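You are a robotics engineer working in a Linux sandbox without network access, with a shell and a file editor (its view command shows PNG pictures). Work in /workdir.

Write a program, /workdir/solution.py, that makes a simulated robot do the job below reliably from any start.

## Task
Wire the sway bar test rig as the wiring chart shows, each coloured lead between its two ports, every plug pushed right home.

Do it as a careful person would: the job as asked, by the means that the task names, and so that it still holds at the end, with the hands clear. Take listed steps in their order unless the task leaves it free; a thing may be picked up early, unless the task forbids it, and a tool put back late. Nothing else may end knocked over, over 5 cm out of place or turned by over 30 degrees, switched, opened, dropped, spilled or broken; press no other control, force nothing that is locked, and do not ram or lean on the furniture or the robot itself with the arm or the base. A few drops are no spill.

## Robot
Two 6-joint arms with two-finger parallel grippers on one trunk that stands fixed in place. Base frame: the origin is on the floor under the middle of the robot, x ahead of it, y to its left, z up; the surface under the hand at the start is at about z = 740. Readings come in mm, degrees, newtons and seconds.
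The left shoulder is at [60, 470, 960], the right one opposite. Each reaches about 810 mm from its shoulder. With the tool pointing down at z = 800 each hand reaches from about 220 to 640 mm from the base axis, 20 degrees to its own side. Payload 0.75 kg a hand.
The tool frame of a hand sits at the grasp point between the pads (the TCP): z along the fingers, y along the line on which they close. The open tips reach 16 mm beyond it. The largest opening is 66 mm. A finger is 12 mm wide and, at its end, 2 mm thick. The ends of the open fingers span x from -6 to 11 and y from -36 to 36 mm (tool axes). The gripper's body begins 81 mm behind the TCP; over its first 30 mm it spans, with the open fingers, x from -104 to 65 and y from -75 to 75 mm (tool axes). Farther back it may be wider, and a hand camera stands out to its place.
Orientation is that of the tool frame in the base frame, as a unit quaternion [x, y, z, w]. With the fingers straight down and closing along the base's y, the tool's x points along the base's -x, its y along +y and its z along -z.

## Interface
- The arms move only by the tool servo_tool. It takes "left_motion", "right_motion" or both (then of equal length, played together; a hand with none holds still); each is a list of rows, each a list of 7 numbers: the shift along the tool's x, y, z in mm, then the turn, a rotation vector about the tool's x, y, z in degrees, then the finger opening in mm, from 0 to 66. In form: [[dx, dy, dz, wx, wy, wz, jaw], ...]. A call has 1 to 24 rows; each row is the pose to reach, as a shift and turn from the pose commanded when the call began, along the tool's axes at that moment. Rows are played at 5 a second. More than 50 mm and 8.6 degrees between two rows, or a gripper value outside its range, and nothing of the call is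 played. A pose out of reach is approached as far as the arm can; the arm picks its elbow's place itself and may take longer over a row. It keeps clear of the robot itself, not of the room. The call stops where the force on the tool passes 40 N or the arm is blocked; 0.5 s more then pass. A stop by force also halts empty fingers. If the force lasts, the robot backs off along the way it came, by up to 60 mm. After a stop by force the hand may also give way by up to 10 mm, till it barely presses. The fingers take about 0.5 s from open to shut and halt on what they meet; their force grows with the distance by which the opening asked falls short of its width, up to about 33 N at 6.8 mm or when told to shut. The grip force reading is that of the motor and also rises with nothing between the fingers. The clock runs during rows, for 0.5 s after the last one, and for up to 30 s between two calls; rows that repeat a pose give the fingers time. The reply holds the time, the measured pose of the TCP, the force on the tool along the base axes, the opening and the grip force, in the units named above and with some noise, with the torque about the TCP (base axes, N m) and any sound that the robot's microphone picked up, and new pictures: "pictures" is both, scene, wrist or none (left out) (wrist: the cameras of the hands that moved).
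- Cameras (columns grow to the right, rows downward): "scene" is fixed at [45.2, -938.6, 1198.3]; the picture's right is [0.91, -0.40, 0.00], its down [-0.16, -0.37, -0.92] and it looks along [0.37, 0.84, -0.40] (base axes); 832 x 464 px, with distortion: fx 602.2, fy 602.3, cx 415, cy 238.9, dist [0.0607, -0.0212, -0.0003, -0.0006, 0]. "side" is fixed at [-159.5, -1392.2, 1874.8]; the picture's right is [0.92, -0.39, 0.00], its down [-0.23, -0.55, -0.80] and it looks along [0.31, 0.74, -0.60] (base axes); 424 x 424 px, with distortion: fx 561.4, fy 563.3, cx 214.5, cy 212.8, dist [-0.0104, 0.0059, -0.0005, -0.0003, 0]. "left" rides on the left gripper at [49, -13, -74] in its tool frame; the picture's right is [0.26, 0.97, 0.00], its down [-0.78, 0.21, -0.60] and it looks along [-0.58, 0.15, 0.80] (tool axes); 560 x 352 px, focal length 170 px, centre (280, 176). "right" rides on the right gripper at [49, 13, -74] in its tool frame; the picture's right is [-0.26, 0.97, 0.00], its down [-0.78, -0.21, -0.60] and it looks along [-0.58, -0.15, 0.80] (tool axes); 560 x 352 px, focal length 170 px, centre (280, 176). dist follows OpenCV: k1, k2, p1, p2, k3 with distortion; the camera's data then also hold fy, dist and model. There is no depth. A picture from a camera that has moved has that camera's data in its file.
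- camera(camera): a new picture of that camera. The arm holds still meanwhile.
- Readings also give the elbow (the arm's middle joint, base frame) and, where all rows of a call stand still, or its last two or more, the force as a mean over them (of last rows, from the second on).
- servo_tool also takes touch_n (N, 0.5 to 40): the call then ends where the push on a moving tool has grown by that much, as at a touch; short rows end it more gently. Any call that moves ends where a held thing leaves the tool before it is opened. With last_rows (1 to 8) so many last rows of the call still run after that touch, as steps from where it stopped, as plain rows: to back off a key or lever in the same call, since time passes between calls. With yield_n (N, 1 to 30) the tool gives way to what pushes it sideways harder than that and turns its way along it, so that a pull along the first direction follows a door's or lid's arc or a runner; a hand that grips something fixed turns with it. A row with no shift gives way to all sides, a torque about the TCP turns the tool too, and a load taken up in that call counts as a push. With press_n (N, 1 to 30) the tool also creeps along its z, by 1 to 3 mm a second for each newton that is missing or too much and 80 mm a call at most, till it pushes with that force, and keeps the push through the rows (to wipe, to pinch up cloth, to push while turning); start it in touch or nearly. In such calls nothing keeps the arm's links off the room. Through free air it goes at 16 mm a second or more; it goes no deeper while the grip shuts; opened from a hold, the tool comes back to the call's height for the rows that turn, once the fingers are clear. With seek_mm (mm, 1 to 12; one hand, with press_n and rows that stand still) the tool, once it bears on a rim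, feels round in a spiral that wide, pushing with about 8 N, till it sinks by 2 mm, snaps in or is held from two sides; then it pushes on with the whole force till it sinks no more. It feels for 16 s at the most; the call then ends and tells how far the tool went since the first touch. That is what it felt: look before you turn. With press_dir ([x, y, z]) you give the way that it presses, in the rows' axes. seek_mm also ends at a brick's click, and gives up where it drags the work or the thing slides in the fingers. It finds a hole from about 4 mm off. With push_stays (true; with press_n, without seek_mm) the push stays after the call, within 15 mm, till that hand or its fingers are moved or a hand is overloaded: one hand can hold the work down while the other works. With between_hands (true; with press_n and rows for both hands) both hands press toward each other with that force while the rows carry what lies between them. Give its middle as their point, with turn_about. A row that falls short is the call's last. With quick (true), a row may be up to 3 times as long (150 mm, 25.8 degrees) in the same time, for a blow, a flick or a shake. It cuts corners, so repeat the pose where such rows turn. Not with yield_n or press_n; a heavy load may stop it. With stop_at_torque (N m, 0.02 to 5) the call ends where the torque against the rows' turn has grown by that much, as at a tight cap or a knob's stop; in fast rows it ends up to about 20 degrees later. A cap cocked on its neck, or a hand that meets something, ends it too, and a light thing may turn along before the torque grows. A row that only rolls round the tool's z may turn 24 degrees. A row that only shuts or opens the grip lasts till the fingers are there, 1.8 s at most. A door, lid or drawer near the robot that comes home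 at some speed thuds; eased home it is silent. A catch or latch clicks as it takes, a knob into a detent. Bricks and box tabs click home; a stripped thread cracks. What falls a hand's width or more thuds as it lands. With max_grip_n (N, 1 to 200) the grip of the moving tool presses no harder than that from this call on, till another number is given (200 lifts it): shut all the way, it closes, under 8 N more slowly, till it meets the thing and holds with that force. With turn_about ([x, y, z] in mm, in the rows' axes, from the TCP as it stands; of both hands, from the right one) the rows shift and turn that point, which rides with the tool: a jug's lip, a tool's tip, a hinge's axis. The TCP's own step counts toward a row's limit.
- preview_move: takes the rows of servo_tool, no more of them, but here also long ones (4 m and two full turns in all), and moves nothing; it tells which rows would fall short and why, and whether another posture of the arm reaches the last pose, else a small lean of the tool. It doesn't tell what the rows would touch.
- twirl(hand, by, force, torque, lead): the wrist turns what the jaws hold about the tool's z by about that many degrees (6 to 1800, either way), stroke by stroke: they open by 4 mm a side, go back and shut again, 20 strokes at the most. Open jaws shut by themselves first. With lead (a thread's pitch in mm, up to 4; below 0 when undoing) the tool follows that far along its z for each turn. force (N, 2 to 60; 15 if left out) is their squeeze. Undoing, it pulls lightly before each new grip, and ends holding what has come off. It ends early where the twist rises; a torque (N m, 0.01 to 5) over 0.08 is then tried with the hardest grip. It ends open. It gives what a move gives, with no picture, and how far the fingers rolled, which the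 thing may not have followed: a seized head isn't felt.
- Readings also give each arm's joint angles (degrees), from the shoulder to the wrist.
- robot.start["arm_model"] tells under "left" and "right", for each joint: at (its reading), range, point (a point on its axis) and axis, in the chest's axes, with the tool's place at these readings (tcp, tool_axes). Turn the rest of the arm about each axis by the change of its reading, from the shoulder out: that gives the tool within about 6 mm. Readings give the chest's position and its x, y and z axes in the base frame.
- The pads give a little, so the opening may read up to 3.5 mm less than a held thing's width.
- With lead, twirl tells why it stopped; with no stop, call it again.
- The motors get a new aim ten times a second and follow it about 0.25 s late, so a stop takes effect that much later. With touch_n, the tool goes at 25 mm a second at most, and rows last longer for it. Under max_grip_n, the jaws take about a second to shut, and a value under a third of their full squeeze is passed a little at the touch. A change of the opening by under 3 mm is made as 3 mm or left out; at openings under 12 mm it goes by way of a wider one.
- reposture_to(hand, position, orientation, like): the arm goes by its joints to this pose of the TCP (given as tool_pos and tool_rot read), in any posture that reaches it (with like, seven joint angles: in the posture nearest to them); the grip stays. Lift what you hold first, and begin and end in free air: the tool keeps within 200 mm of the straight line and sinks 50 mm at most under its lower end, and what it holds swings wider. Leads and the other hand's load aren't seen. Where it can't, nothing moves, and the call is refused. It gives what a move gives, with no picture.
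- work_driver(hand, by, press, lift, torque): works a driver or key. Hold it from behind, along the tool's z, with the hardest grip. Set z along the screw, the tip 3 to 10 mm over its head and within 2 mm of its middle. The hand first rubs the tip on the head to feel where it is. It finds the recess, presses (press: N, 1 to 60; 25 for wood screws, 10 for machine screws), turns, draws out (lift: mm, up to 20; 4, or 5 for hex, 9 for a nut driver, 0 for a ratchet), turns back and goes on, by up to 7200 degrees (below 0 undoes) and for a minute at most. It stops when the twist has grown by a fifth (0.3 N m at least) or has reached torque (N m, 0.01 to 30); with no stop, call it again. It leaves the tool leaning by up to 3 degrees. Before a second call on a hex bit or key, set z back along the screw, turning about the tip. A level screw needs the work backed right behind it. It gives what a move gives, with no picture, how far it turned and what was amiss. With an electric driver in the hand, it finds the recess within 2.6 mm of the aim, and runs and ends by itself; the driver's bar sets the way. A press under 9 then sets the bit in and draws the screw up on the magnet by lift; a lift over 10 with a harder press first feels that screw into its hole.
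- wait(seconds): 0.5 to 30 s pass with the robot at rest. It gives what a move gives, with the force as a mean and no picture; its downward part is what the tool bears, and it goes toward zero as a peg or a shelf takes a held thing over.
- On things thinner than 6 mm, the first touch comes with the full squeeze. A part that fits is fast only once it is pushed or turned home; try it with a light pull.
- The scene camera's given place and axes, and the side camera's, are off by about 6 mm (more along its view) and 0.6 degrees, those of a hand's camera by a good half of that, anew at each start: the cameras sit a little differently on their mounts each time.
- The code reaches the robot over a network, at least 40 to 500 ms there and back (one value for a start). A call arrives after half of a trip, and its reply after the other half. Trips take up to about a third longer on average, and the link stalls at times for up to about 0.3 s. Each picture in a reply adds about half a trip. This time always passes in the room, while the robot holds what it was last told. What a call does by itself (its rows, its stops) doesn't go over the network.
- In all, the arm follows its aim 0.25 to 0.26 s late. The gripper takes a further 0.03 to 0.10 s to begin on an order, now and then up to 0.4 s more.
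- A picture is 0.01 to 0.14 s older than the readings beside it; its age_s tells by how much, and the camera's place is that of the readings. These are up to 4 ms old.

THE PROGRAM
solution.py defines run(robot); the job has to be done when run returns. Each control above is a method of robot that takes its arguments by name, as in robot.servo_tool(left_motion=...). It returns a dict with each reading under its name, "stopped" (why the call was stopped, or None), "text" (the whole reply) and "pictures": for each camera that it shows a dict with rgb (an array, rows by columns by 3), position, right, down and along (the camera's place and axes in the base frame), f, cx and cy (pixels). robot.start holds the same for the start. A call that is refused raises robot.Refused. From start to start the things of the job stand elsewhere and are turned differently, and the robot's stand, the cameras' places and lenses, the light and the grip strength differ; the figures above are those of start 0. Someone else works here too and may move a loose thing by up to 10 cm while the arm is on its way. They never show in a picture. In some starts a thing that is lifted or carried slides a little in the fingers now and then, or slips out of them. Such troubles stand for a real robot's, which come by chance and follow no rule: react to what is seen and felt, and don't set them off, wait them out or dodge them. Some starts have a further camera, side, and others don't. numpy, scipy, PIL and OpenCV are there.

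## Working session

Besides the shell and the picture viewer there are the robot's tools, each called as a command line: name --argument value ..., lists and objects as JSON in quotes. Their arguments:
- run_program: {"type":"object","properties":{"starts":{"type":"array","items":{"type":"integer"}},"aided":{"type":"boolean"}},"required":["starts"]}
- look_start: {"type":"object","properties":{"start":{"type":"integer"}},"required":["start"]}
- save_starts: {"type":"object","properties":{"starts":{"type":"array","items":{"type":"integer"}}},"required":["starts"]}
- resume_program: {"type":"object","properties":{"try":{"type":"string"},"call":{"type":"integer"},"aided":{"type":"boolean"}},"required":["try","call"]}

Start 0 reads:
clock: 0.0
left_tool_pos: [282.4, 59.6, 1065.3]
left_tool_rot: [0.002, 1.0, 0.008, -0.004]
left_ft_force: [0.2, -0.1, -0.2]
left_torque: [-0.01, -0.02, 0.02]
left_finger_gap: 65.9
left_grasp_force: 0.1
left_joint angles: [61.5, 23.8, 0.0, 55.8, 0.0, 101.5, 61.3]
left_elbow: [144.0, 316.0, 1211.0]
right_tool_pos: [404.2, -248.8, 1023.1]
right_tool_rot: [-0.002, 1.0, -0.004, -0.007]
right_ft_force: [-0.6, 0.0, -0.4]
right_torque: [0.01, 0.02, -0.02]
right_finger_gap: 65.9
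right_grasp_force: 0.0
right_joint angles: [32.6, 10.4, 0.0, 83.6, 0.1, 86.8, 32.3]
right_elbow: [154.9, -409.0, 1244.0]
chest position: [0.1, 0.2, 960.1]
chest axes: [[1.0, 0.0, 0.0], [0.0, 1.0, 0.0], [0.0, 0.0, 1.0]]
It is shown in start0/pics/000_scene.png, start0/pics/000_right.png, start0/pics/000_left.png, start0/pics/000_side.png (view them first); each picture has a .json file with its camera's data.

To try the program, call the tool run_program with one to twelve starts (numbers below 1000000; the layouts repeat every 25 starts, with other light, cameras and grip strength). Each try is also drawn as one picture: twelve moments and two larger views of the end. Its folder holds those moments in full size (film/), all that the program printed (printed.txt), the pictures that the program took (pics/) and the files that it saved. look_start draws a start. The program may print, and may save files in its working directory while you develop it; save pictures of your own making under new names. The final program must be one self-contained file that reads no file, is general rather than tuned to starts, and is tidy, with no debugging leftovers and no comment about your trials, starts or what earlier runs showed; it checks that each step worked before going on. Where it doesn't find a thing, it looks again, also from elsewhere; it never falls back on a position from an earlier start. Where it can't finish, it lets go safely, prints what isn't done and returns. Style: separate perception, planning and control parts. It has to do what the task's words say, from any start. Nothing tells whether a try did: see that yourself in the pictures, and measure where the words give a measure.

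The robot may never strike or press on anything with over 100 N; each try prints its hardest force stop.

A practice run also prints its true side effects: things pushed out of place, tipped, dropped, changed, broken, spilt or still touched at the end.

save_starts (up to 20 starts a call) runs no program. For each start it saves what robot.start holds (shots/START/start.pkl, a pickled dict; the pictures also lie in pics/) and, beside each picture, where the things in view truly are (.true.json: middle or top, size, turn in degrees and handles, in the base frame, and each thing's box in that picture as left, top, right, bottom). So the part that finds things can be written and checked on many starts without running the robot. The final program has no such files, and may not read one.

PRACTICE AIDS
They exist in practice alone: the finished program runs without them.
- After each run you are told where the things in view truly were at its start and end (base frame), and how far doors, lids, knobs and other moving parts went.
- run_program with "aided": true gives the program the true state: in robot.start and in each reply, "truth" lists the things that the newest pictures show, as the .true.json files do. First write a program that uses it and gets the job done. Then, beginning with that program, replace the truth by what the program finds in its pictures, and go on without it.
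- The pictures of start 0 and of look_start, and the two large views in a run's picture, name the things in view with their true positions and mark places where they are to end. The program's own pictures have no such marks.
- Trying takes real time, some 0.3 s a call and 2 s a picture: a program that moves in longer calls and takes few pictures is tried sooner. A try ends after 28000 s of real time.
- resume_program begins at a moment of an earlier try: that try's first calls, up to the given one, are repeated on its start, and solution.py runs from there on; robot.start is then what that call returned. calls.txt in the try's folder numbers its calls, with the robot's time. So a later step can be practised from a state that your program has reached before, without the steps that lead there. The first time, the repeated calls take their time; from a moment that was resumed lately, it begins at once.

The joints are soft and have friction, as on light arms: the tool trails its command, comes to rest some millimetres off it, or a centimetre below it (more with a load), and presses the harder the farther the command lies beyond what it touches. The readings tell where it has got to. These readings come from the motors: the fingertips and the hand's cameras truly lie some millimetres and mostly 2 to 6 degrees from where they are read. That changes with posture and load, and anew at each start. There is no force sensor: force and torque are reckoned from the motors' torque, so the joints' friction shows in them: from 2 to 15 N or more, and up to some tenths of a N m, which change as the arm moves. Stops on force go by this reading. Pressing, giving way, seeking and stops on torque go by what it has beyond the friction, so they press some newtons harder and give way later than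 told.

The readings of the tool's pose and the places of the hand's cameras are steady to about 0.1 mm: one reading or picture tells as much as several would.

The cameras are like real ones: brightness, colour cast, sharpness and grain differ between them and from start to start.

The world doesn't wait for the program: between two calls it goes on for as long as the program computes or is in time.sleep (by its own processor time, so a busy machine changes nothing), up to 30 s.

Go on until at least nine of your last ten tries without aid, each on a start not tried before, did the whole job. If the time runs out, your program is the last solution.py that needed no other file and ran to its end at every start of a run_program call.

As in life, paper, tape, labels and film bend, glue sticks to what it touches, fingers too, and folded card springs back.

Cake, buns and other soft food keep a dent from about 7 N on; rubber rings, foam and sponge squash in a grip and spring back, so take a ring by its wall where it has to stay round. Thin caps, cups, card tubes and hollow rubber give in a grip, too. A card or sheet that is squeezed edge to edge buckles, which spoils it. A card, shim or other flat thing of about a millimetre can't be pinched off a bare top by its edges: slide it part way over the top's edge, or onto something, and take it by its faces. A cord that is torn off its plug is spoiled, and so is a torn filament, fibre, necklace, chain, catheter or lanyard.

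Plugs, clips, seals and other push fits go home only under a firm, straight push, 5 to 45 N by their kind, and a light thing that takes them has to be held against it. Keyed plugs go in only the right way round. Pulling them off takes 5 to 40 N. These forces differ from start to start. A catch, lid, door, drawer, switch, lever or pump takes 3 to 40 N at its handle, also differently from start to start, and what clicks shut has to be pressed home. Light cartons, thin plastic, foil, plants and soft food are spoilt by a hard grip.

```bash
cd /workdir; ls -laR . | head -60; nproc; free -g; python3 -V; python3 -c "import cv2, numpy, scipy; print(cv2.__version__, numpy.__version__, scipy.__version__)"; pip list 2>/dev/null
```

```text
.:
total 16
drwxr-xr-x  4 agent agent 4096 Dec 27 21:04 .
drwxr-xr-x 22 root  root  4096 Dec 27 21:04 ..
drwxr-xr-x  2 agent agent 4096 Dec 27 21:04 pics
drwxr-xr-x  3 agent agent 4096 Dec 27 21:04 start0

./pics:
total 8
drwxr-xr-x 2 agent agent 4096 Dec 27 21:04 .
drwxr-xr-x 4 agent agent 4096 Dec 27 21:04 ..

./start0:
total 12
drwxr-xr-x 3 agent agent 4096 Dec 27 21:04 .
drwxr-xr-x 4 agent agent 4096 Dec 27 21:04 ..
drwxr-xr-x 2 agent agent 4096 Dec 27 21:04 pics

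./start0/pics:
total 1384
drwxr-xr-x 2 agent agent   4096 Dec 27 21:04 .
drwxr-xr-x 3 agent agent   4096 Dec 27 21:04 ..
-rw-r--r-- 1 agent agent    194 Jan  1  1970 000_left.json
-rw-r--r-- 1 agent agent 314593 Jan  1  1970 000_left.png
-rw-r--r-- 1 agent agent    198 Jan  1  1970 000_right.json
-rw-r--r-- 1 agent agent 297015 Jan  1  1970 000_right.png
-rw-r--r-- 1 agent agent    274 Jan  1  1970 000_scene.json
-rw-r--r-- 1 agent agent 525800 Jan  1  1970 000_scene.png
-rw-r--r-- 1 agent agent    275 Jan  1  1970 000_side.json
-rw-r--r-- 1 agent agent 246719 Jan  1  1970 000_side.png
2
               total        used        free      shared  buff/cache   available
Mem:               3           0           3           0           0           3
Swap:              0           0           0
Python 3.13.15
4.12.0 2.3.5 1.16.1
```

View /workdir/start0/pics/000_scene.png

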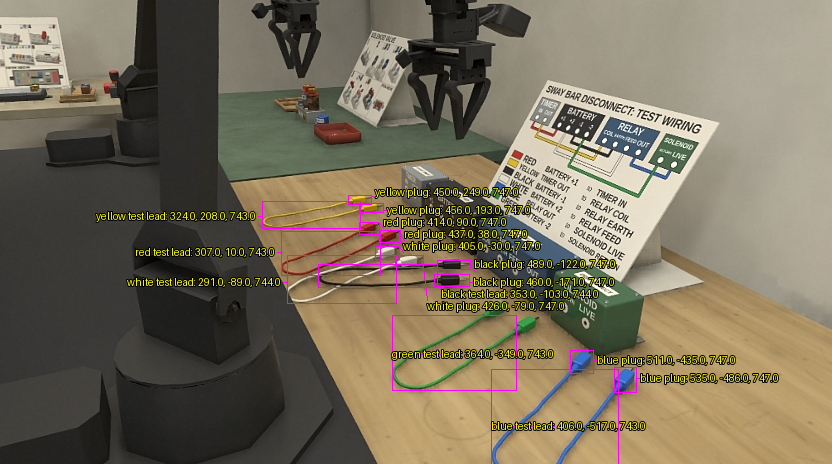

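View /workdir/start0/pics/000_right.png

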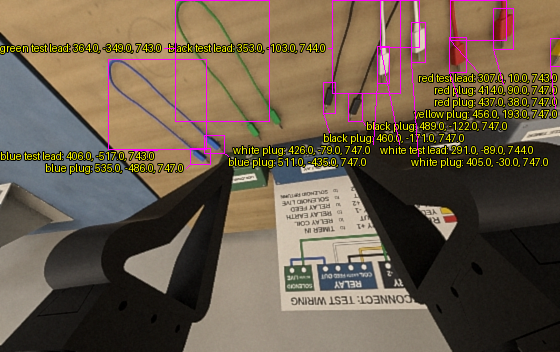

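View /workdir/start0/pics/000_left.png

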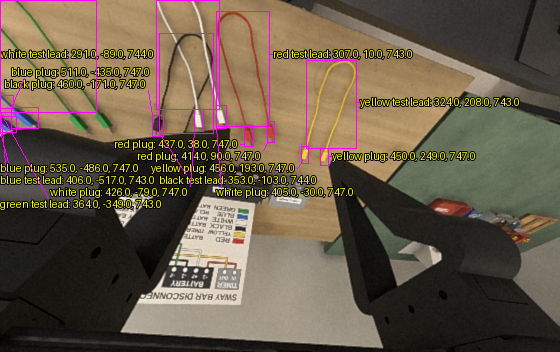

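View /workdir/start0/pics/000_side.png

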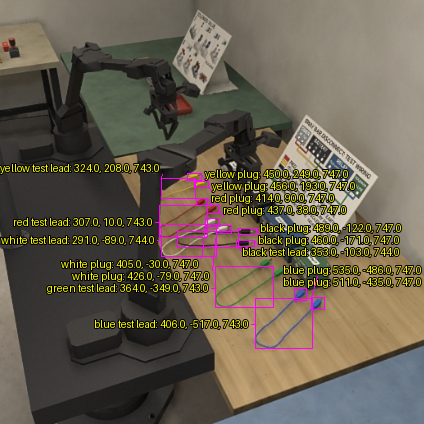

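save_starts --starts '[0,1,2,3,4,5,6,7,8,9,10,11]'

```text
shots/0: start.pkl, pics/000_scene.true.json, pics/000_right.true.json, pics/000_left.true.json, pics/000_side.true.json
shots/1: start.pkl, pics/000_scene.true.json, pics/000_right.true.json, pics/000_left.true.json, pics/000_side.true.json
shots/2: start.pkl, pics/000_scene.true.json, pics/000_right.true.json, pics/000_left.true.json, pics/000_side.true.json
shots/3: start.pkl, pics/000_scene.true.json, pics/000_right.true.json, pics/000_left.true.json, pics/000_side.true.json
shots/4: start.pkl, pics/000_scene.true.json, pics/000_right.true.json, pics/000_left.true.json, pics/000_side.true.json
shots/5: start.pkl, pics/000_scene.true.json, pics/000_right.true.json, pics/000_left.true.json, pics/000_side.true.json
shots/6: start.pkl, pics/000_scene.true.json, pics/000_right.true.json, pics/000_left.true.json, pics/000_side.true.json
shots/7: start.pkl, pics/000_scene.true.json, pics/000_right.true.json, pics/000_left.true.json, pics/000_side.true.json
shots/8: start.pkl, pics/000_scene.true.json, pics/000_right.true.json, pics/000_left.true.json, pics/000_side.true.json
shots/9: start.pkl, pics/000_scene.true.json, pics/000_right.true.json, pics/000_left.true.json, pics/000_side.true.json
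shots/10: start.pkl, pics/000_scene.true.json, pics/000_right.true.json, pics/000_left.true.json, pics/000_side.true.json
shots/11: start.pkl, pics/000_scene.true.json, pics/000_right.true.json, pics/000_left.true.json, pics/000_side.true.json
```

```bash
cd /workdir; cat start0/pics/*.json; ls -R shots | head -40
```

```text
{"position": [234.5, 45.6, 1138.9], "right": [-0.2508, 0.9679, 0.0165], "down": [0.7811, 0.1923, 0.5941], "along": [0.5718, 0.1619, -0.8042], "f": 169.7, "cx": 280.0, "cy": 176.0, "age_s": 0.05}{"position": [357.6, -236.4, 1097.8], "right": [0.2541, 0.9672, -0.0101], "down": [0.7836, -0.1997, 0.5882], "along": [0.567, -0.1573, -0.8086], "f": 169.7, "cx": 280.0, "cy": 176.0, "age_s": 0.048}{"position": [45.2, -938.6, 1198.3], "right": [0.9147, -0.4042, 0.0], "down": [-0.1631, -0.3691, -0.915], "along": [0.3698, 0.8369, -0.4035], "f": 602.2, "cx": 415.0, "cy": 238.9, "fy": 602.3, "dist": [0.0607, -0.0212, -0.0003, -0.0006, 0], "model": "radial", "age_s": 0.05}{"position": [-159.5, -1392.2, 1874.8], "right": [0.9226, -0.3857, 0.0], "down": [-0.23, -0.55, -0.8029], "along": [0.3097, 0.7407, -0.5961], "f": 561.4, "cx": 214.5, "cy": 212.8, "fy": 563.3, "dist": [-0.0104, 0.0059, -0.0005, -0.0003, 0], "model": "radial", "age_s": 0.028}shots:
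0
1
10
11
2
3
4
5
6
7
8
9

shots/0:
pics
start.pkl

shots/0/pics:
000_left.json
000_left.png
000_left.true.json
000_right.json
000_right.png
000_right.true.json
000_scene.json
000_scene.png
000_scene.true.json
000_side.json
000_side.png
000_side.true.json

shots/1:
pics
start.pkl

shots/1/pics:
000_left.json
000_left.png
000_left.true.json
```

```bash
cd /workdir; python3 -c "
import pickle,json
s=pickle.load(open('shots/0/start.pkl','rb'))
for k,v in s.items():
    if k=='pictures':
        for c,p in v.items(): print(c,{a:(b if a!='rgb' else b.shape) for a,b in p.items()})
    else: print(k,v)
print(open('shots/0/pics/000_scene.true.json').read())
"
python3 -c "
import cv2
im=cv2.imread('/workdir/shots/0/pics/000_scene.png')
cv2.imwrite('/workdir/pics/a.png',cv2.resize(im[60:464,230:760],None,fx=3,fy=3,interpolation=cv2.INTER_CUBIC))
"
```

```text
stopped None
text clock: 0.0
left_tool_pos: [282.4, 59.6, 1065.3]
left_tool_rot: [0.002, 1.0, 0.008, -0.004]
left_ft_force: [0.2, -0.1, -0.2]
left_torque: [-0.01, -0.02, 0.02]
left_finger_gap: 65.9
left_grasp_force: 0.1
left_joint angles: [61.5, 23.8, 0.0, 55.8, 0.0, 101.5, 61.3]
left_elbow: [144.0, 316.0, 1211.0]
right_tool_pos: [404.2, -248.8, 1023.1]
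right_tool_rot: [-0.002, 1.0, -0.004, -0.007]
right_ft_force: [-0.6, 0.0, -0.4]
right_torque: [0.01, 0.02, -0.02]
right_finger_gap: 65.9
right_grasp_force: 0.0
right_joint angles: [32.6, 10.4, 0.0, 83.6, 0.1, 86.8, 32.3]
right_elbow: [154.9, -409.0, 1244.0]
chest position: [0.1, 0.2, 960.1]
chest axes: [[1.0, 0.0, 0.0], [0.0, 1.0, 0.0], [0.0, 0.0, 1.0]]
clock 0.0
left_tool_pos [282.4, 59.6, 1065.3]
left_tool_rot [0.002, 1.0, 0.008, -0.004]
left_ft_force [0.2, -0.1, -0.2]
left_torque [-0.01, -0.02, 0.02]
left_finger_gap 65.9
left_grasp_force 0.1
left_joint angles [61.5, 23.8, 0.0, 55.8, 0.0, 101.5, 61.3]
left_elbow [144.0, 316.0, 1211.0]
right_tool_pos [404.2, -248.8, 1023.1]
right_tool_rot [-0.002, 1.0, -0.004, -0.007]
right_ft_force [-0.6, 0.0, -0.4]
right_torque [0.01, 0.02, -0.02]
right_finger_gap 65.9
right_grasp_force 0.0
right_joint angles [32.6, 10.4, 0.0, 83.6, 0.1, 86.8, 32.3]
right_elbow [154.9, -409.0, 1244.0]
chest position [0.1, 0.2, 960.1]
chest axes [[1.0, 0.0, 0.0], [0.0, 1.0, 0.0], [0.0, 0.0, 1.0]]
scene {'position': array([  45.2, -938.6, 1198.3]), 'right': array([ 0.9147, -0.4042,  0.    ]), 'down': array([-0.1631, -0.3691, -0.915 ]), 'along': array([ 0.3698,  0.8369, -0.4035]), 'f': 602.2, 'cx': 415.0, 'cy': 238.9, 'fy': 602.3, 'dist': array([ 0.0607, -0.0212, -0.0003, -0.0006,  0.    ]), 'model': 'radial', 'age_s': 0.05, 'rgb': (464, 832, 3)}
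right {'position': array([ 357.6, -236.4, 1097.8]), 'right': array([ 0.2541,  0.9672, -0.0101]), 'down': array([ 0.7836, -0.1997,  0.5882]), 'along': array([ 0.567 , -0.1573, -0.8086]), 'f': 169.7, 'cx': 280.0, 'cy': 176.0, 'age_s': 0.048, 'rgb': (352, 560, 3)}
left {'position': array([ 234.5,   45.6, 1138.9]), 'right': array([-0.2508,  0.9679,  0.0165]), 'down': array([0.7811, 0.1923, 0.5941]), 'along': array([ 0.5718,  0.1619, -0.8042]), 'f': 169.7, 'cx': 280.0, 'cy': 176.0, 'age_s': 0.05, 'rgb': (352, 560, 3)}
side {'position': array([ -159.5, -1392.2,  1874.8]), 'right': array([ 0.9226, -0.3857,  0.    ]), 'down': array([-0.23  , -0.55  , -0.8029]), 'along': array([ 0.3097,  0.7407, -0.5961]), 'f': 561.4, 'cx': 214.5, 'cy': 212.8, 'fy': 563.3, 'dist': array([-0.0104,  0.0059, -0.0005, -0.0003,  0.    ]), 'model': 'radial', 'age_s': 0.028, 'rgb': (424, 424, 3)}
arm_model {'left': {'at': [61.54, 23.75, 0.0, 55.79, 0.03, 101.49, 61.3], 'range': [[-175.0, 175.0], [-104.0, 70.0], [0.0, 0.0], [2.0, 178.0], [-175.0, 175.0], [-105.0, 126.0], [-175.0, 175.0]], 'point': [[60.0, 470.0, -48.0], [60.0, 470.0, 0.0], [60.0, 470.0, 0.0], [143.6, 315.8, 250.6], [237.3, 142.9, 286.9], [284.2, 56.5, 305.0], [283.2, 58.1, 200.3]], 'axis': [[0.0, 0.0, -1.0], [0.8791, 0.4766, 0.0], [0.0, 0.0, 0.0], [0.8791, 0.4766, 0.0], [-0.4687, 0.8645, -0.1815], [0.8792, 0.4765, -0.0005], [0.009, -0.0156, 0.9998]], 'slides': [False, False, False, False, False, False, False], 'tcp': [282.4, 59.6, 105.3], 'tool_axes': [[-1.0, 0.0034, 0.0083], [0.0035, 0.9999, 0.0156], [-0.0082, 0.0156, -0.9998]]}, 'right': {'at': [32.63, 10.44, 0.0, 83.64, 0.14, 86.81, 32.34], 'range': [[-175.0, 175.0], [-104.0, 70.0], [0.0, 0.0], [2.0, 178.0], [-175.0, 175.0], [-105.0, 126.0], [-175.0, 175.0]], 'point': [[60.0, -470.0,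 -48.1], [60.0, -470.0, 0.0], [60.0, -470.0, 0.0], [155.1, -409.1, 284.2], [323.1, -301.5, 270.0], [407.1, -247.8, 262.8], [405.6, -248.4, 158.1]], 'axis': [[0.0, 0.0, 1.0], [-0.5392, 0.8422, 0.0], [0.0, 0.0, 0.0], [-0.5392, 0.8422, 0.0], [0.8401, 0.5378, -0.0713], [-0.539, 0.8423, 0.0025], [-0.0145, -0.0063, -0.9999]], 'slides': [False, False, False, False, False, False, False], 'tcp': [404.3, -249.0, 63.1], 'tool_axes': [[-0.9999, -0.004, 0.0138], [-0.0041, 1.0, -0.0063], [-0.0137, -0.0063, -0.9999]]}}
{"time_s": 0.0, "things": [{"name": "red test lead", "centre": [307.0, 10.0, 743.0], "corners": [[223.0, -3.0, 742.0], [241.0, -43.0, 742.0], [412.0, 27.0, 747.0], [390.0, 78.0, 747.0]], "top_z": 747.0, "box": [281, 231, 380, 275]}, {"name": "red plug", "centre": [414.0, 90.0, 747.0], "size": [14.0, 14.0, 56.0], "yaw": -65.0, "tilt": 90, "foot_top_z": [740.0, 754.0], "box": [359, 222, 379, 234]}, {"name": "red plug", "centre": [437.0, 38.0, 747.0], "size": [14.0, 14.0, 56.0], "yaw": -65.0, "tilt": 90, "foot_top_z": [740.0, 754.0], "box": [379, 230, 400, 242]}, {"name": "yellow test lead", "centre": [324.0, 208.0, 743.0], "corners": [[242.0, 226.0, 742.0], [249.0, 176.0, 742.0], [429.0, 190.0, 747.0], [423.0, 246.0, 747.0]], "top_z": 747.0, "box": [262, 201, 360, 228]}, {"name": "yellow plug", "centre": [450.0, 249.0, 747.0], "size": [14.0, 14.0, 56.0], "yaw": -84.0, "tilt": 90, "foot_top_z": [740.0, 754.0], "box": [348, 195, 371, 204]}, {"name": "yellow plug", "centre": [456.0, 193.0, 747.0], "size": [14.0, 14.0, 56.0], "yaw": -84.0, "tilt": 90, "foot_top_z": [740.0, 754.0], "box": [359, 203, 383, 212]}, {"name": "black test lead", "centre": [353.0, -103.0, 744.0], "corners": [[269.0, -93.0, 745.0], [434.0, -163.0, 747.0], [464.0, -113.0, 747.0], [289.0, -55.0, 742.0]],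 "top_z": 747.0, "box": [318, 264, 437, 287]}, {"name": "black plug", "centre": [489.0, -122.0, 747.0], "size": [14.0, 14.0, 56.0], "yaw": -109.0, "tilt": 90, "foot_top_z": [740.0, 754.0], "box": [437, 260, 470, 269]}, {"name": "black plug", "centre": [460.0, -171.0, 747.0], "size": [14.0, 14.0, 56.0], "yaw": -108.0, "tilt": 90, "foot_top_z": [740.0, 754.0], "box": [434, 274, 469, 286]}, {"name": "white test lead", "centre": [291.0, -89.0, 744.0], "corners": [[210.0, -96.0, 743.0], [219.0, -134.0, 742.0], [399.0, -82.0, 747.0], [379.0, -38.0, 747.0]], "top_z": 747.0, "box": [287, 255, 396, 303]}, {"name": "white plug", "centre": [405.0, -30.0, 747.0], "size": [14.0, 14.0, 56.0], "yaw": -72.0, "tilt": 90, "foot_top_z": [740.0, 754.0], "box": [375, 246, 399, 259]}, {"name": "white plug", "centre": [426.0, -79.0, 747.0], "size": [14.0, 14.0, 56.0], "yaw": -83.0, "tilt": 90, "foot_top_z": [740.0, 754.0], "box": [395, 255, 423, 267]}, {"name": "blue test lead", "centre": [406.0, -517.0, 743.0], "corners": [[322.0, -533.0, 742.0], [346.0, -573.0, 742.0], [511.0, -497.0, 747.0], [487.0, -447.0, 747.0]], "top_z": 747.0, "box": [491, 369, 618, 480]}, {"name": "blue plug", "centre": [511.0, -435.0, 747.0], "size": [14.0, 14.0, 56.0], "yaw": -64.0, "tilt": 90, "foot_top_z": [740.0, 754.0], "box": [570, 350, 593, 373]}, {"name": "blue plug", "centre": [535.0, -486.0, 747.0], "size": [14.0, 14.0, 56.0], "yaw": -64.0, "tilt": 90, "foot_top_z": [740.0, 754.0], "box": [614, 367, 636, 392]}, {"name": "green test lead", "centre": [364.0, -349.0, 743.0], "corners": [[285.0, -353.0, 742.0], [294.0, -395.0, 742.0], [470.0, -342.0, 747.0], [452.0, -289.0, 747.0]], "top_z": 747.0, "box": [392, 315, 516, 390]}]}
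```

View /workdir/pics/a.png

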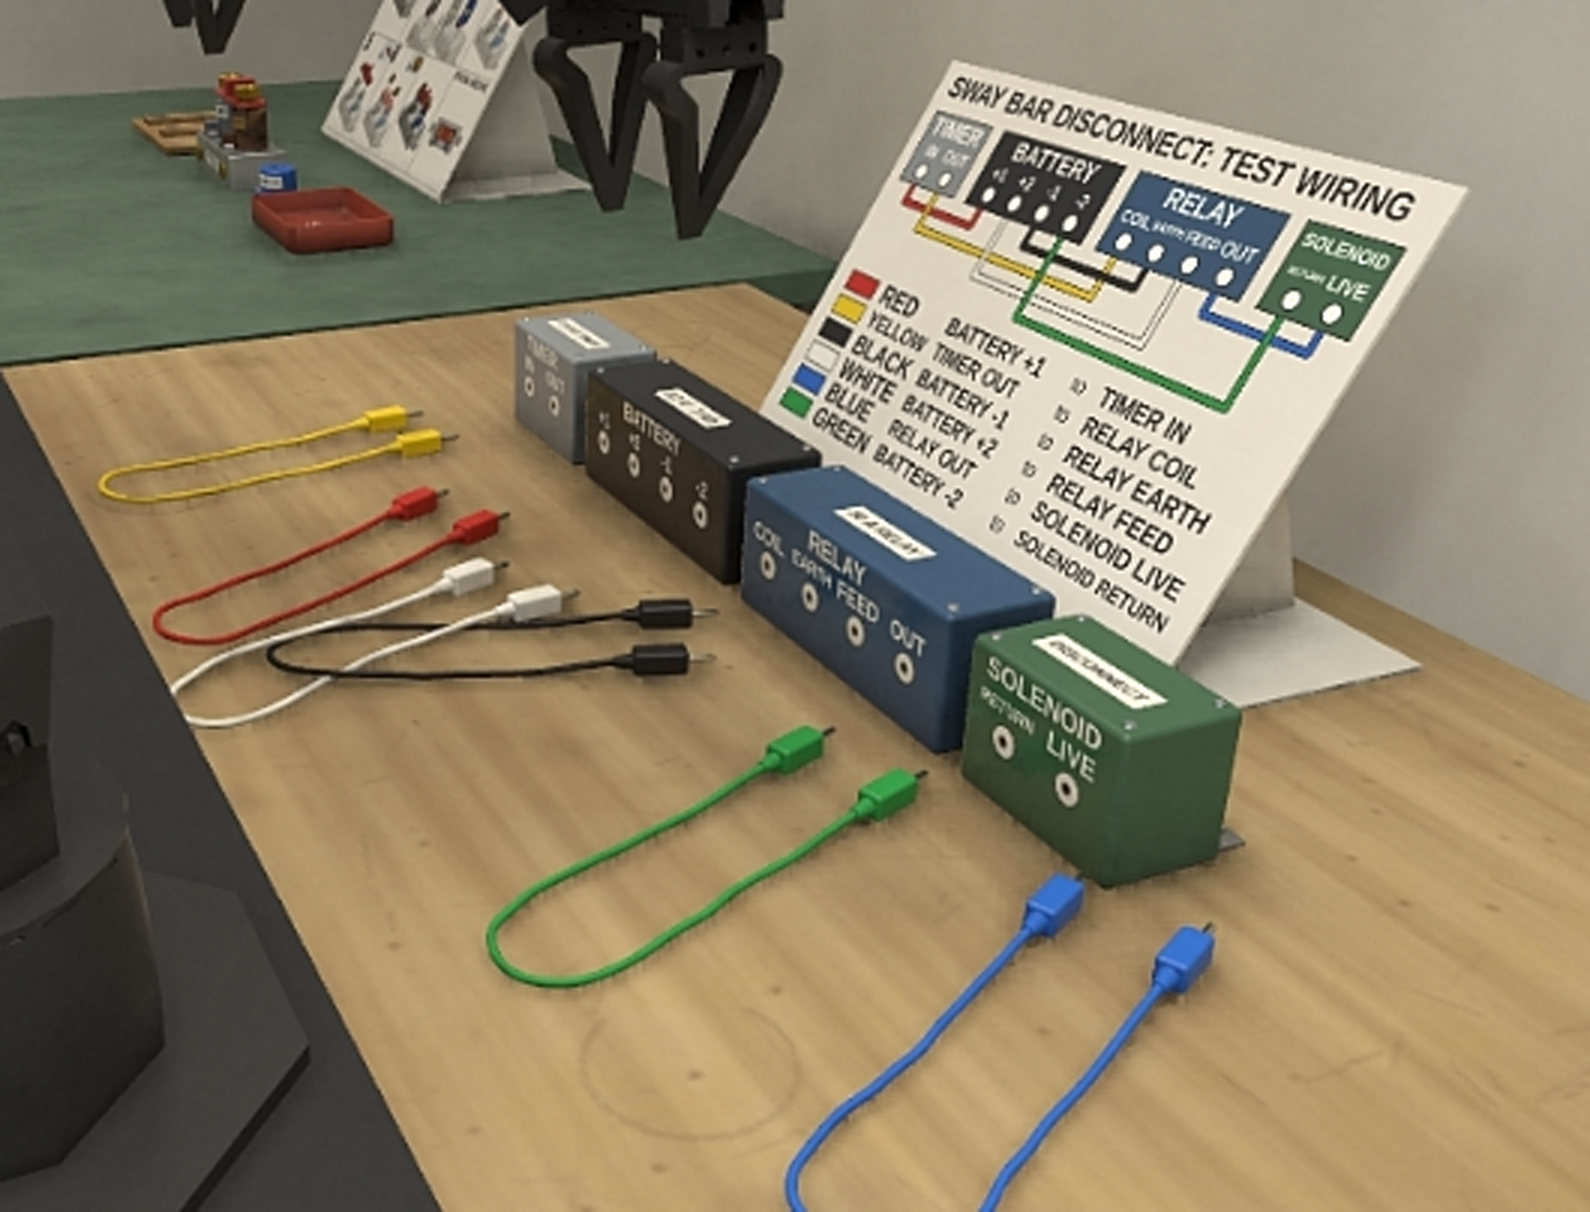

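```bash
cd /workdir; python3 -c "
import cv2, numpy as np
for k in range(2):
    ims=[cv2.imread(f'shots/{i}/pics/000_scene.png') for i in range(6*k,6*k+6)]
    print([i.shape for i in ims])
    ims=[cv2.resize(i,(832,464)) for i in ims]
    cv2.imwrite(f'pics/m{k}.png',np.vstack([np.hstack(ims[j*2:j*2+2]) for j in range(3)]))
"; ls shots/*/pics/*side.png
```

```text
[(464, 832, 3), (464, 832, 3), (464, 832, 3), (464, 832, 3), (464, 832, 3), (464, 832, 3)]
[(464, 832, 3), (464, 832, 3), (464, 832, 3), (464, 832, 3), (464, 832, 3), (464, 832, 3)]
shots/0/pics/000_side.png
shots/1/pics/000_side.png
shots/10/pics/000_side.png
shots/11/pics/000_side.png
shots/2/pics/000_side.png
shots/3/pics/000_side.png
shots/4/pics/000_side.png
shots/5/pics/000_side.png
shots/6/pics/000_side.png
shots/7/pics/000_side.png
shots/8/pics/000_side.png
shots/9/pics/000_side.png
```

View /workdir/pics/m0.png

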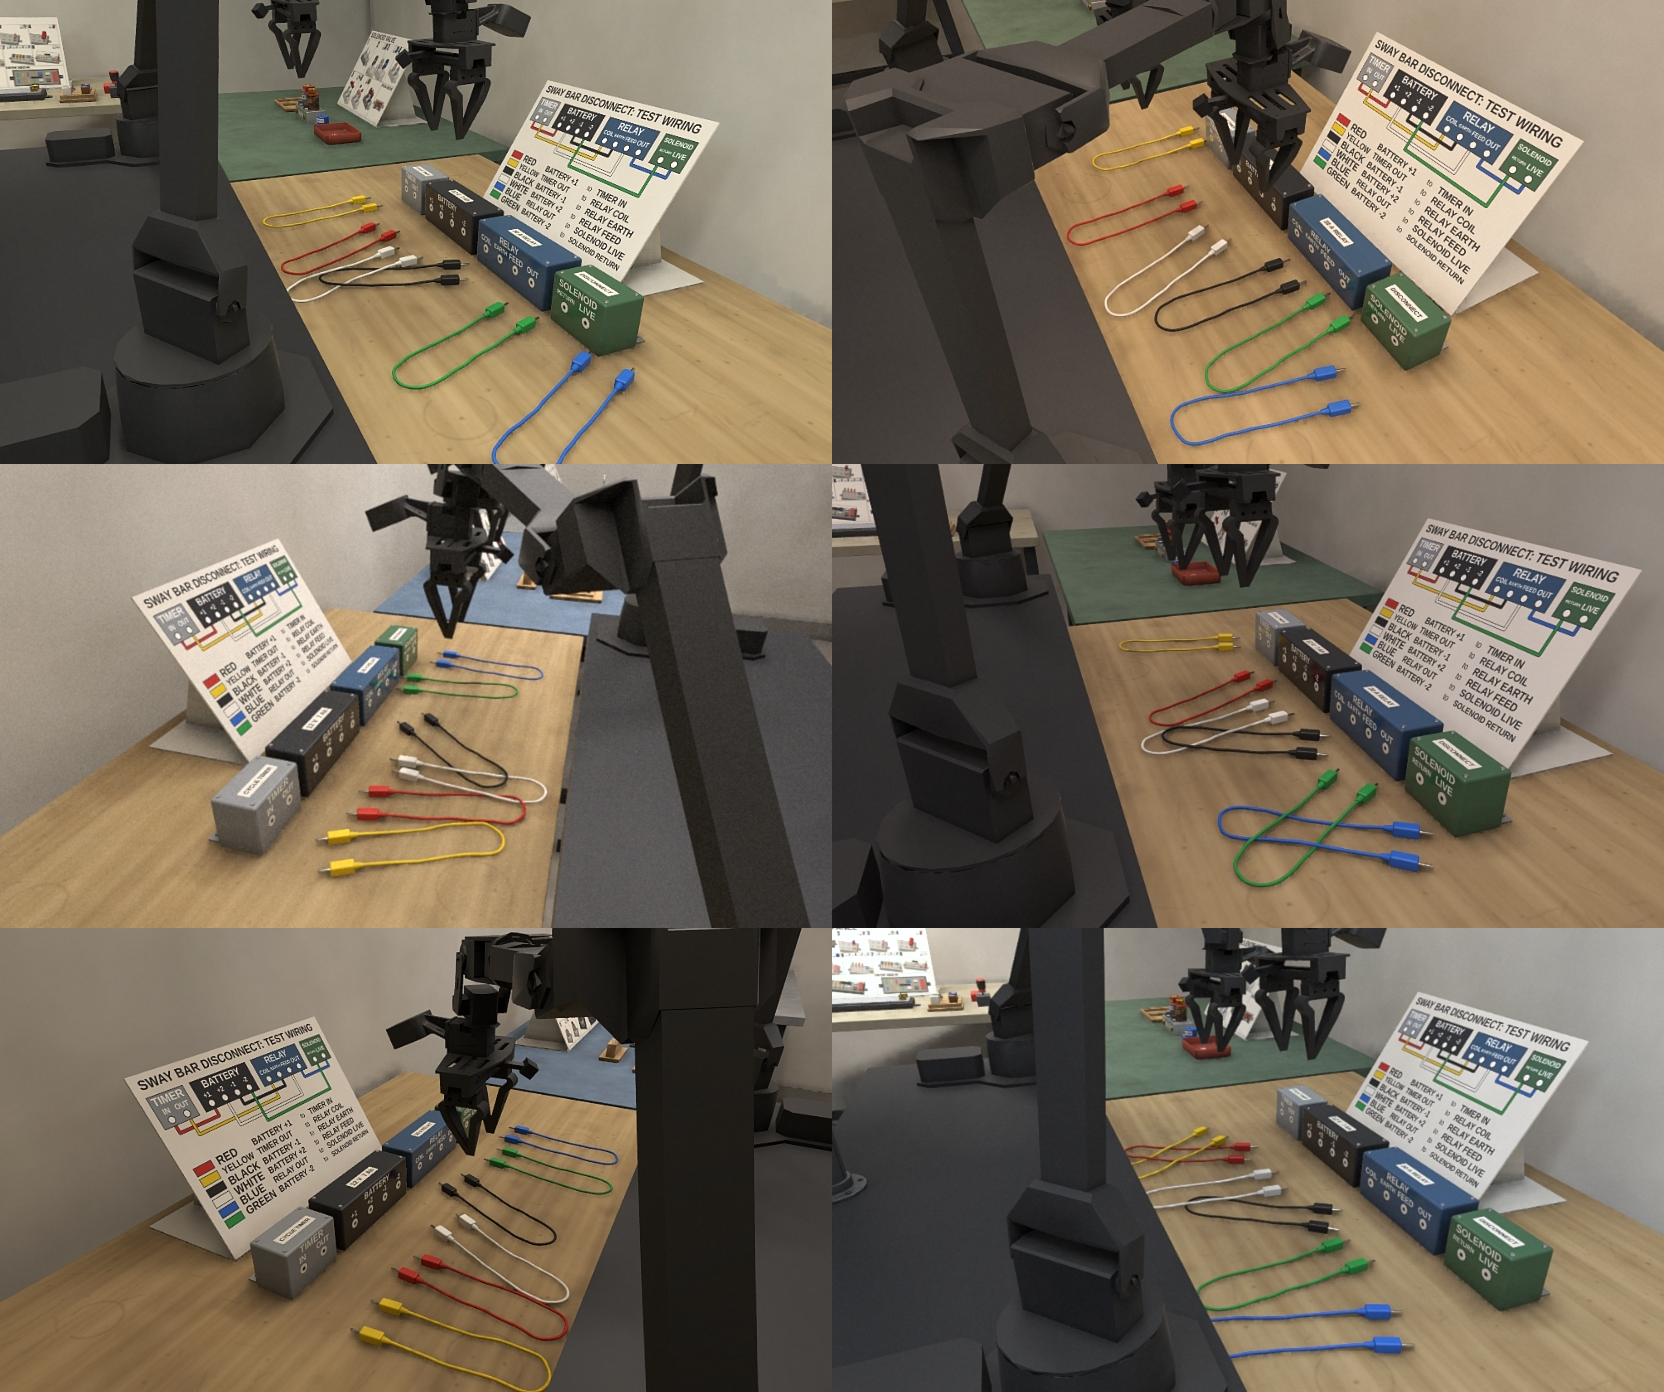

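View /workdir/pics/m1.png

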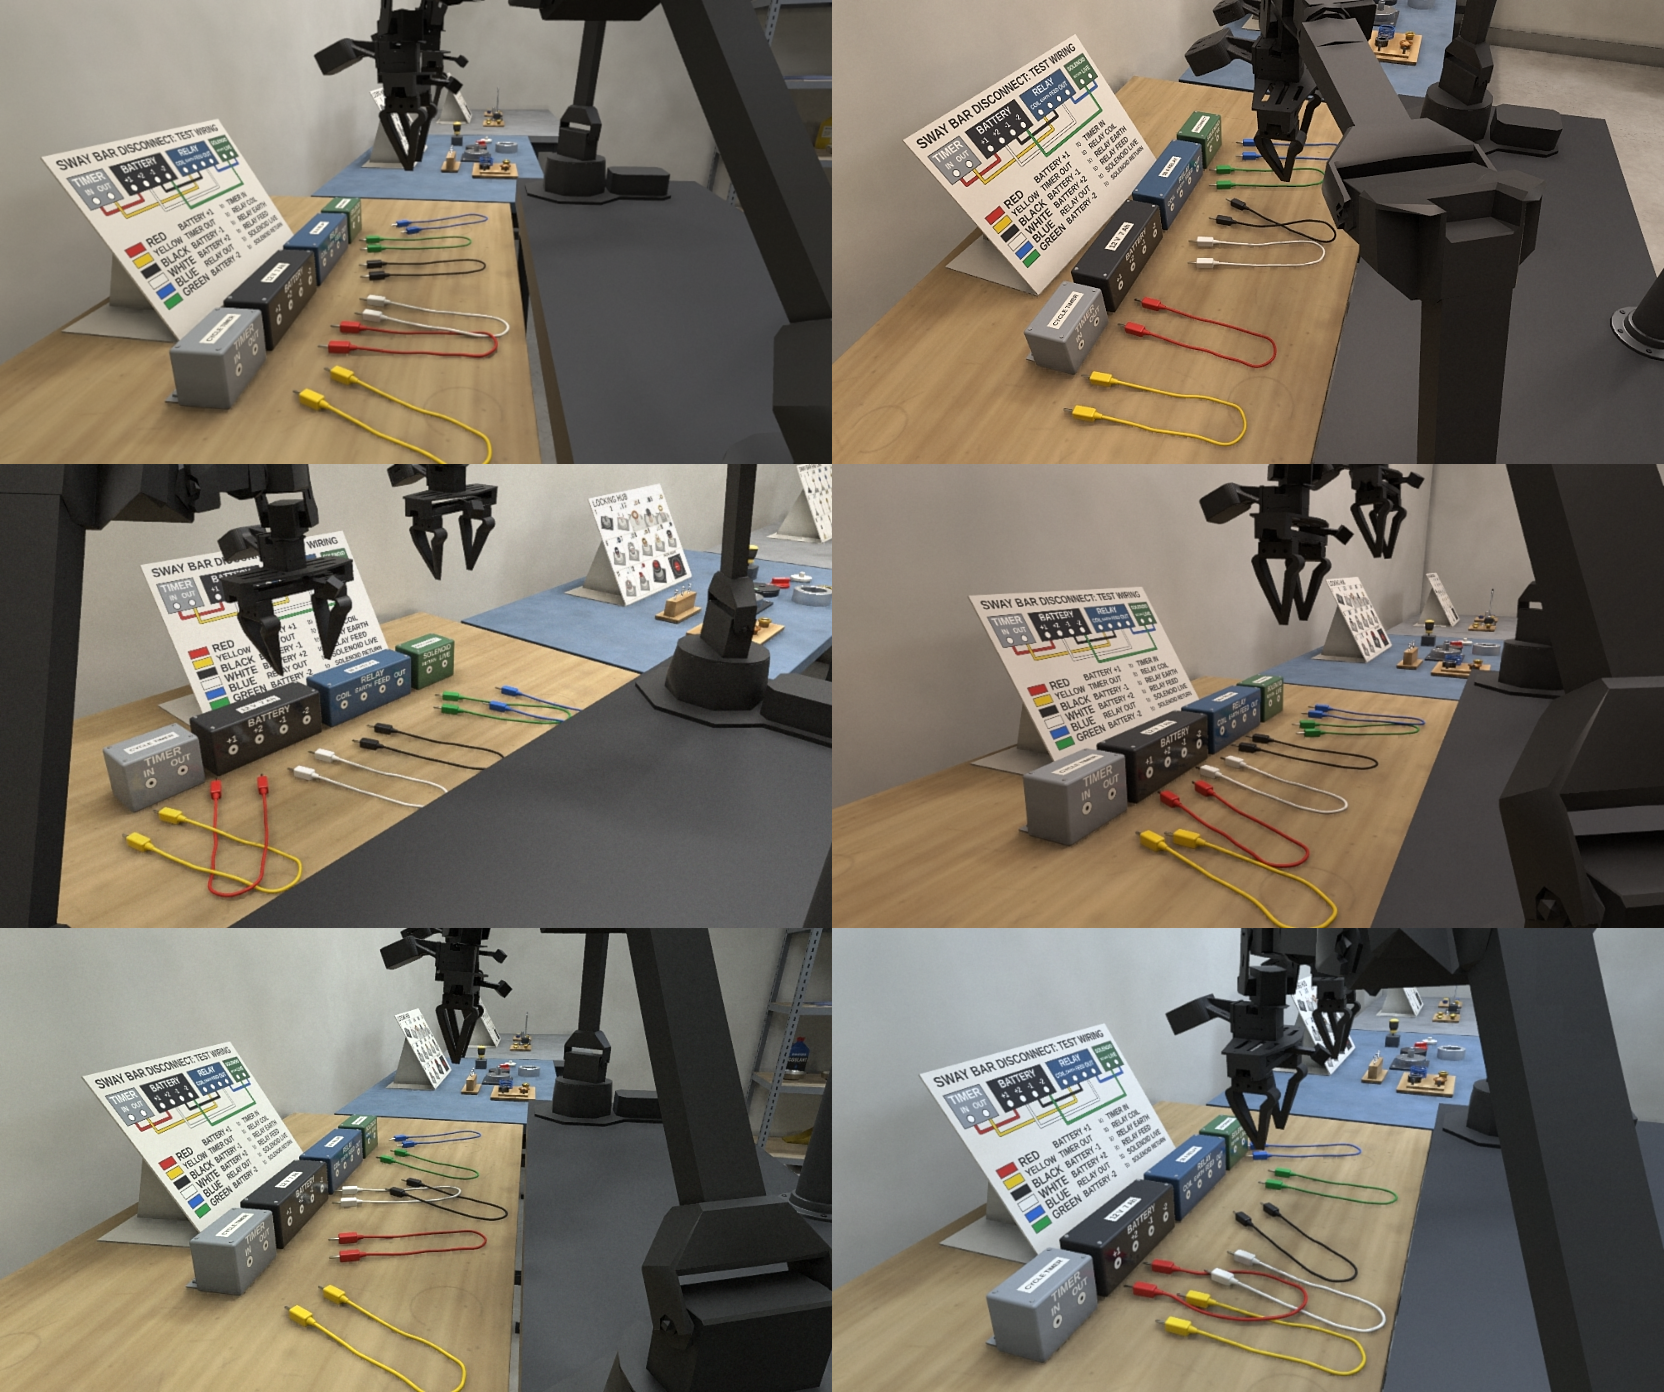

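```bash
cd /workdir; python3 -c "
import json,glob,pickle
for i in range(12):
    seen={}
    for f in glob.glob(f'shots/{i}/pics/*.true.json'):
        for t in json.load(open(f))['things']:
            seen[(t['name'],tuple(t['centre']))]=t
    print(i,sorted(set(k[0] for k in seen if 'plug' not in k[0] and 'lead' not in k[0])))
    print('  ',' '.join(f\"{k[0][:3]}({k[1][0]:.0f},{k[1][1]:.0f},{k[1][2]:.0f},{t['yaw']+90:.0f})\" for k,t in sorted(seen.items(),key=lambda a:-a[0][1][1]) if 'plug' in k[0]))
    s=pickle.load(open(f'shots/{i}/start.pkl','rb'))
    print('  ',s['left_tool_pos'],s['right_tool_pos'],s['chest position'],s['chest axes'][0],s['arm_model']['left']['point'][1],s['pictures']['scene']['position'],s['pictures']['left']['f'],s['pictures']['right']['f'],s['pictures']['left']['rgb'].shape,list(s['pictures']['left'].keys()))
"
python3 -c "
import cv2, numpy as np
ims=[cv2.imread(f'/workdir/shots/{i}/pics/000_{c}.png') for i in range(4) for c in ('left','right')]
ims=[cv2.resize(i,None,fx=1.4,fy=1.4) for i in ims]
cv2.imwrite(f'/workdir/pics/m0.png',np.vstack([np.hstack(ims[j*2:j*2+2]) for j in range(3)]))
"
```

```text
0 []
   yel(450,249,747,6) yel(456,193,747,6) red(414,90,747,25) red(437,38,747,25) whi(405,-30,747,18) whi(426,-79,747,7) bla(489,-122,747,-19) bla(460,-171,747,-18) blu(511,-435,747,26) blu(535,-486,747,26)
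   [282.4, 59.6, 1065.3] [404.2, -248.8, 1023.1] [0.1, 0.2, 960.1] [1.0, 0.0, 0.0] [60.0, 470.0, 0.0] [  45.2 -938.6 1198.3] 169.7 169.7 (352, 560, 3) ['position', 'right', 'down', 'along', 'f', 'cx', 'cy', 'age_s', 'rgb']
1 []
   yel(525,293,747,0) yel(525,237,747,0) red(420,103,747,3) red(422,47,747,3) whi(404,-29,747,20) whi(423,-81,747,20) bla(485,-165,747,-3) bla(483,-221,747,-3) blu(440,-385,747,-14) blu(426,-439,747,-14)
   [349.2, 48.2, 1003.1] [382.1, -265.7, 1040.6] [-0.1, 0.1, 960.0] [1.0, 0.0, 0.0] [60.0, 470.0, 0.0] [ 110.8 -767.4 1435.9] 169.7 169.7 (352, 560, 3) ['position', 'right', 'down', 'along', 'f', 'cx', 'cy', 'age_s', 'rgb']
2 []
   yel(434,223,747,29) yel(462,175,747,29) red(443,119,747,16) red(447,66,747,17) whi(417,11,747,-4) whi(431,-22,747,2) bla(464,-121,747,-37) bla(432,-166,747,-38) blu(477,-410,747,-1) blu(476,-466,747,-1)
   [349.8, 39.8, 1023.9] [362.9, -278.4, 1056.4] [-0.0, 0.1, 960.0] [1.0, 0.0, 0.0] [60.0, 470.0, 0.0] [ 194.9  669.6 1260.6] 169.7 169.7 (352, 560, 3) ['position', 'right', 'down', 'along', 'f', 'cx', 'cy', 'age_s', 'rgb']
3 []
   yel(501,293,747,-17) yel(485,239,747,-17) red(465,86,747,25) red(489,35,747,25) whi(452,-38,747,12) whi(464,-90,747,10) bla(487,-160,747,-28) bla(459,-209,747,-28) blu(494,-408,747,-31) blu(462,-454,747,-37)
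   [348.8, 46.9, 981.6] [339.0, -242.9, 1028.7] [-0.1, 0.0, 960.0] [1.0, 0.0, 0.0] [60.0, 470.0, 0.0] [ 119.  -900.9 1194.4] 169.7 169.7 (352, 560, 3) ['position', 'right', 'down', 'along', 'f', 'cx', 'cy', 'age_s', 'rgb']
4 []
   yel(408,238,747,6) yel(414,182,747,6) red(424,114,747,-4) red(409,71,747,1) whi(426,-4,747,-22) whi(405,-52,747,-26) bla(477,-132,747,-24) bla(454,-183,747,-24) blu(449,-388,747,-3) blu(446,-444,747,-3)
   [341.7, 86.3, 982.4] [290.9, -201.2, 1105.9] [-0.1, -0.2, 960.0] [1.0, 0.0, 0.0] [60.0, 470.0, 0.0] [ 107.8  654.6 1267.8] 169.7 169.7 (352, 560, 3) ['position', 'right', 'down', 'along', 'f', 'cx', 'cy', 'age_s', 'rgb']
5 []
   yel(371,224,747,33) yel(391,168,747,30) red(426,123,747,-22) red(394,75,747,-22) whi(416,2,747,-7) whi(406,-61,747,-3) bla(457,-144,747,-31) bla(425,-190,747,-37) blu(402,-385,747,-22) blu(381,-436,747,-22)
   [348.4, 48.4, 981.2] [359.2, -211.4, 1037.4] [-0.1, 0.1, 960.0] [1.0, 0.0, 0.0] [60.0, 470.0, 0.0] [  39.3 -857.4 1220.9] 169.7 169.7 (352, 560, 3) ['position', 'right', 'down', 'along', 'f', 'cx', 'cy', 'age_s', 'rgb']
6 []
   yel(451,206,747,-24) yel(428,155,747,-24) red(451,92,747,3) red(450,36,747,0) whi(424,-3,747,-11) whi(429,-54,747,-8) bla(449,-153,747,17) bla(466,-207,747,17) blu(420,-415,747,34) blu(451,-461,747,34)
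   [347.9, 51.6, 1016.5] [361.6, -297.4, 1039.8] [0.1, -0.0, 960.1] [1.0, 0.0, 0.0] [60.0, 470.0, 0.0] [ 253.6  699.2 1132.1] 169.7 169.7 (352, 560, 3) ['position', 'right', 'down', 'along', 'f', 'cx', 'cy', 'age_s', 'rgb']
7 []
   yel(496,284,747,5) yel(501,229,747,5) red(495,131,747,-2) red(493,75,747,-2) whi(443,-41,747,16) whi(462,-94,747,14) bla(449,-164,747,-85) bla(438,-221,747,27) blu(467,-393,747,16) blu(483,-447,747,16)
   [280.7, 69.5, 1067.5] [351.9, -223.9, 1008.3] [-0.0, -0.2, 959.9] [1.0, 0.0, 0.0] [60.0, 470.0, 0.0] [ 161.5  624.7 1438.8] 169.7 169.7 (352, 560, 3) ['position', 'right', 'down', 'along', 'f', 'cx', 'cy', 'age_s', 'rgb']
8 []
   yel(470,256,747,14) yel(494,203,747,20) red(506,127,747,-31) red(469,75,747,-30) whi(452,17,747,19) whi(470,-36,747,19) bla(448,-109,747,23) bla(470,-161,747,23) blu(382,-364,747,15) blu(408,-434,747,10)
   [344.5, 74.9, 981.1] [361.4, -209.1, 1036.1] [0.0, 0.1, 959.8] [1.0, 0.0004, 0.0] [60.0, 470.0, 0.0] [-224.9  476.9 1248.8] 169.7 169.7 (352, 560, 3) ['position', 'right', 'down', 'along', 'f', 'cx', 'cy', 'age_s', 'rgb']
9 []
   yel(461,188,747,-17) yel(428,168,747,-2) red(505,83,747,-25) red(481,32,747,-27) whi(505,-26,747,-15) whi(490,-80,747,-16) bla(501,-153,747,-1) bla(500,-209,747,-1) blu(463,-411,747,7) blu(467,-467,747,3)
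   [347.4, 56.3, 1007.1] [302.9, -182.0, 1075.8] [0.0, 0.1, 960.0] [1.0, 0.0, 0.0] [60.0, 470.0, 0.0] [ 111.3  666.2 1060.6] 169.7 169.7 (352, 560, 3) ['position', 'right', 'down', 'along', 'f', 'cx', 'cy', 'age_s', 'rgb']
10 []
   yel(443,260,747,-26) yel(419,210,747,-26) red(432,114,747,22) red(453,62,747,22) whi(497,-71,747,18) whi(513,-124,747,19) bla(420,-136,747,-25) bla(398,-190,747,-21) blu(466,-431,747,35) blu(498,-477,747,35)
   [286.0, 34.1, 1047.0] [297.1, -190.4, 1088.1] [0.1, 0.0, 960.0] [1.0, 0.0, 0.0] [60.0, 470.0, 0.0] [ 197.3  742.8 1139.8] 169.7 169.7 (352, 560, 3) ['position', 'right', 'down', 'along', 'f', 'cx', 'cy', 'age_s', 'rgb']
11 []
   yel(428,131,747,0) red(502,81,747,3) yel(428,75,747,0) red(505,25,747,3) whi(417,19,747,-12) whi(405,-36,747,-12) bla(446,-144,747,-35) bla(414,-190,747,-35) blu(508,-403,747,25) blu(532,-453,747,25)
   [348.8, 48.2, 981.2] [334.3, -250.9, 1015.0] [-0.0, -0.1, 959.9] [1.0, 0.0, 0.0] [60.0, 470.0, 0.0] [ 159.2  604.5 1197.1] 169.7 169.7 (352, 560, 3) ['position', 'right', 'down', 'along', 'f', 'cx', 'cy', 'age_s', 'rgb']
```

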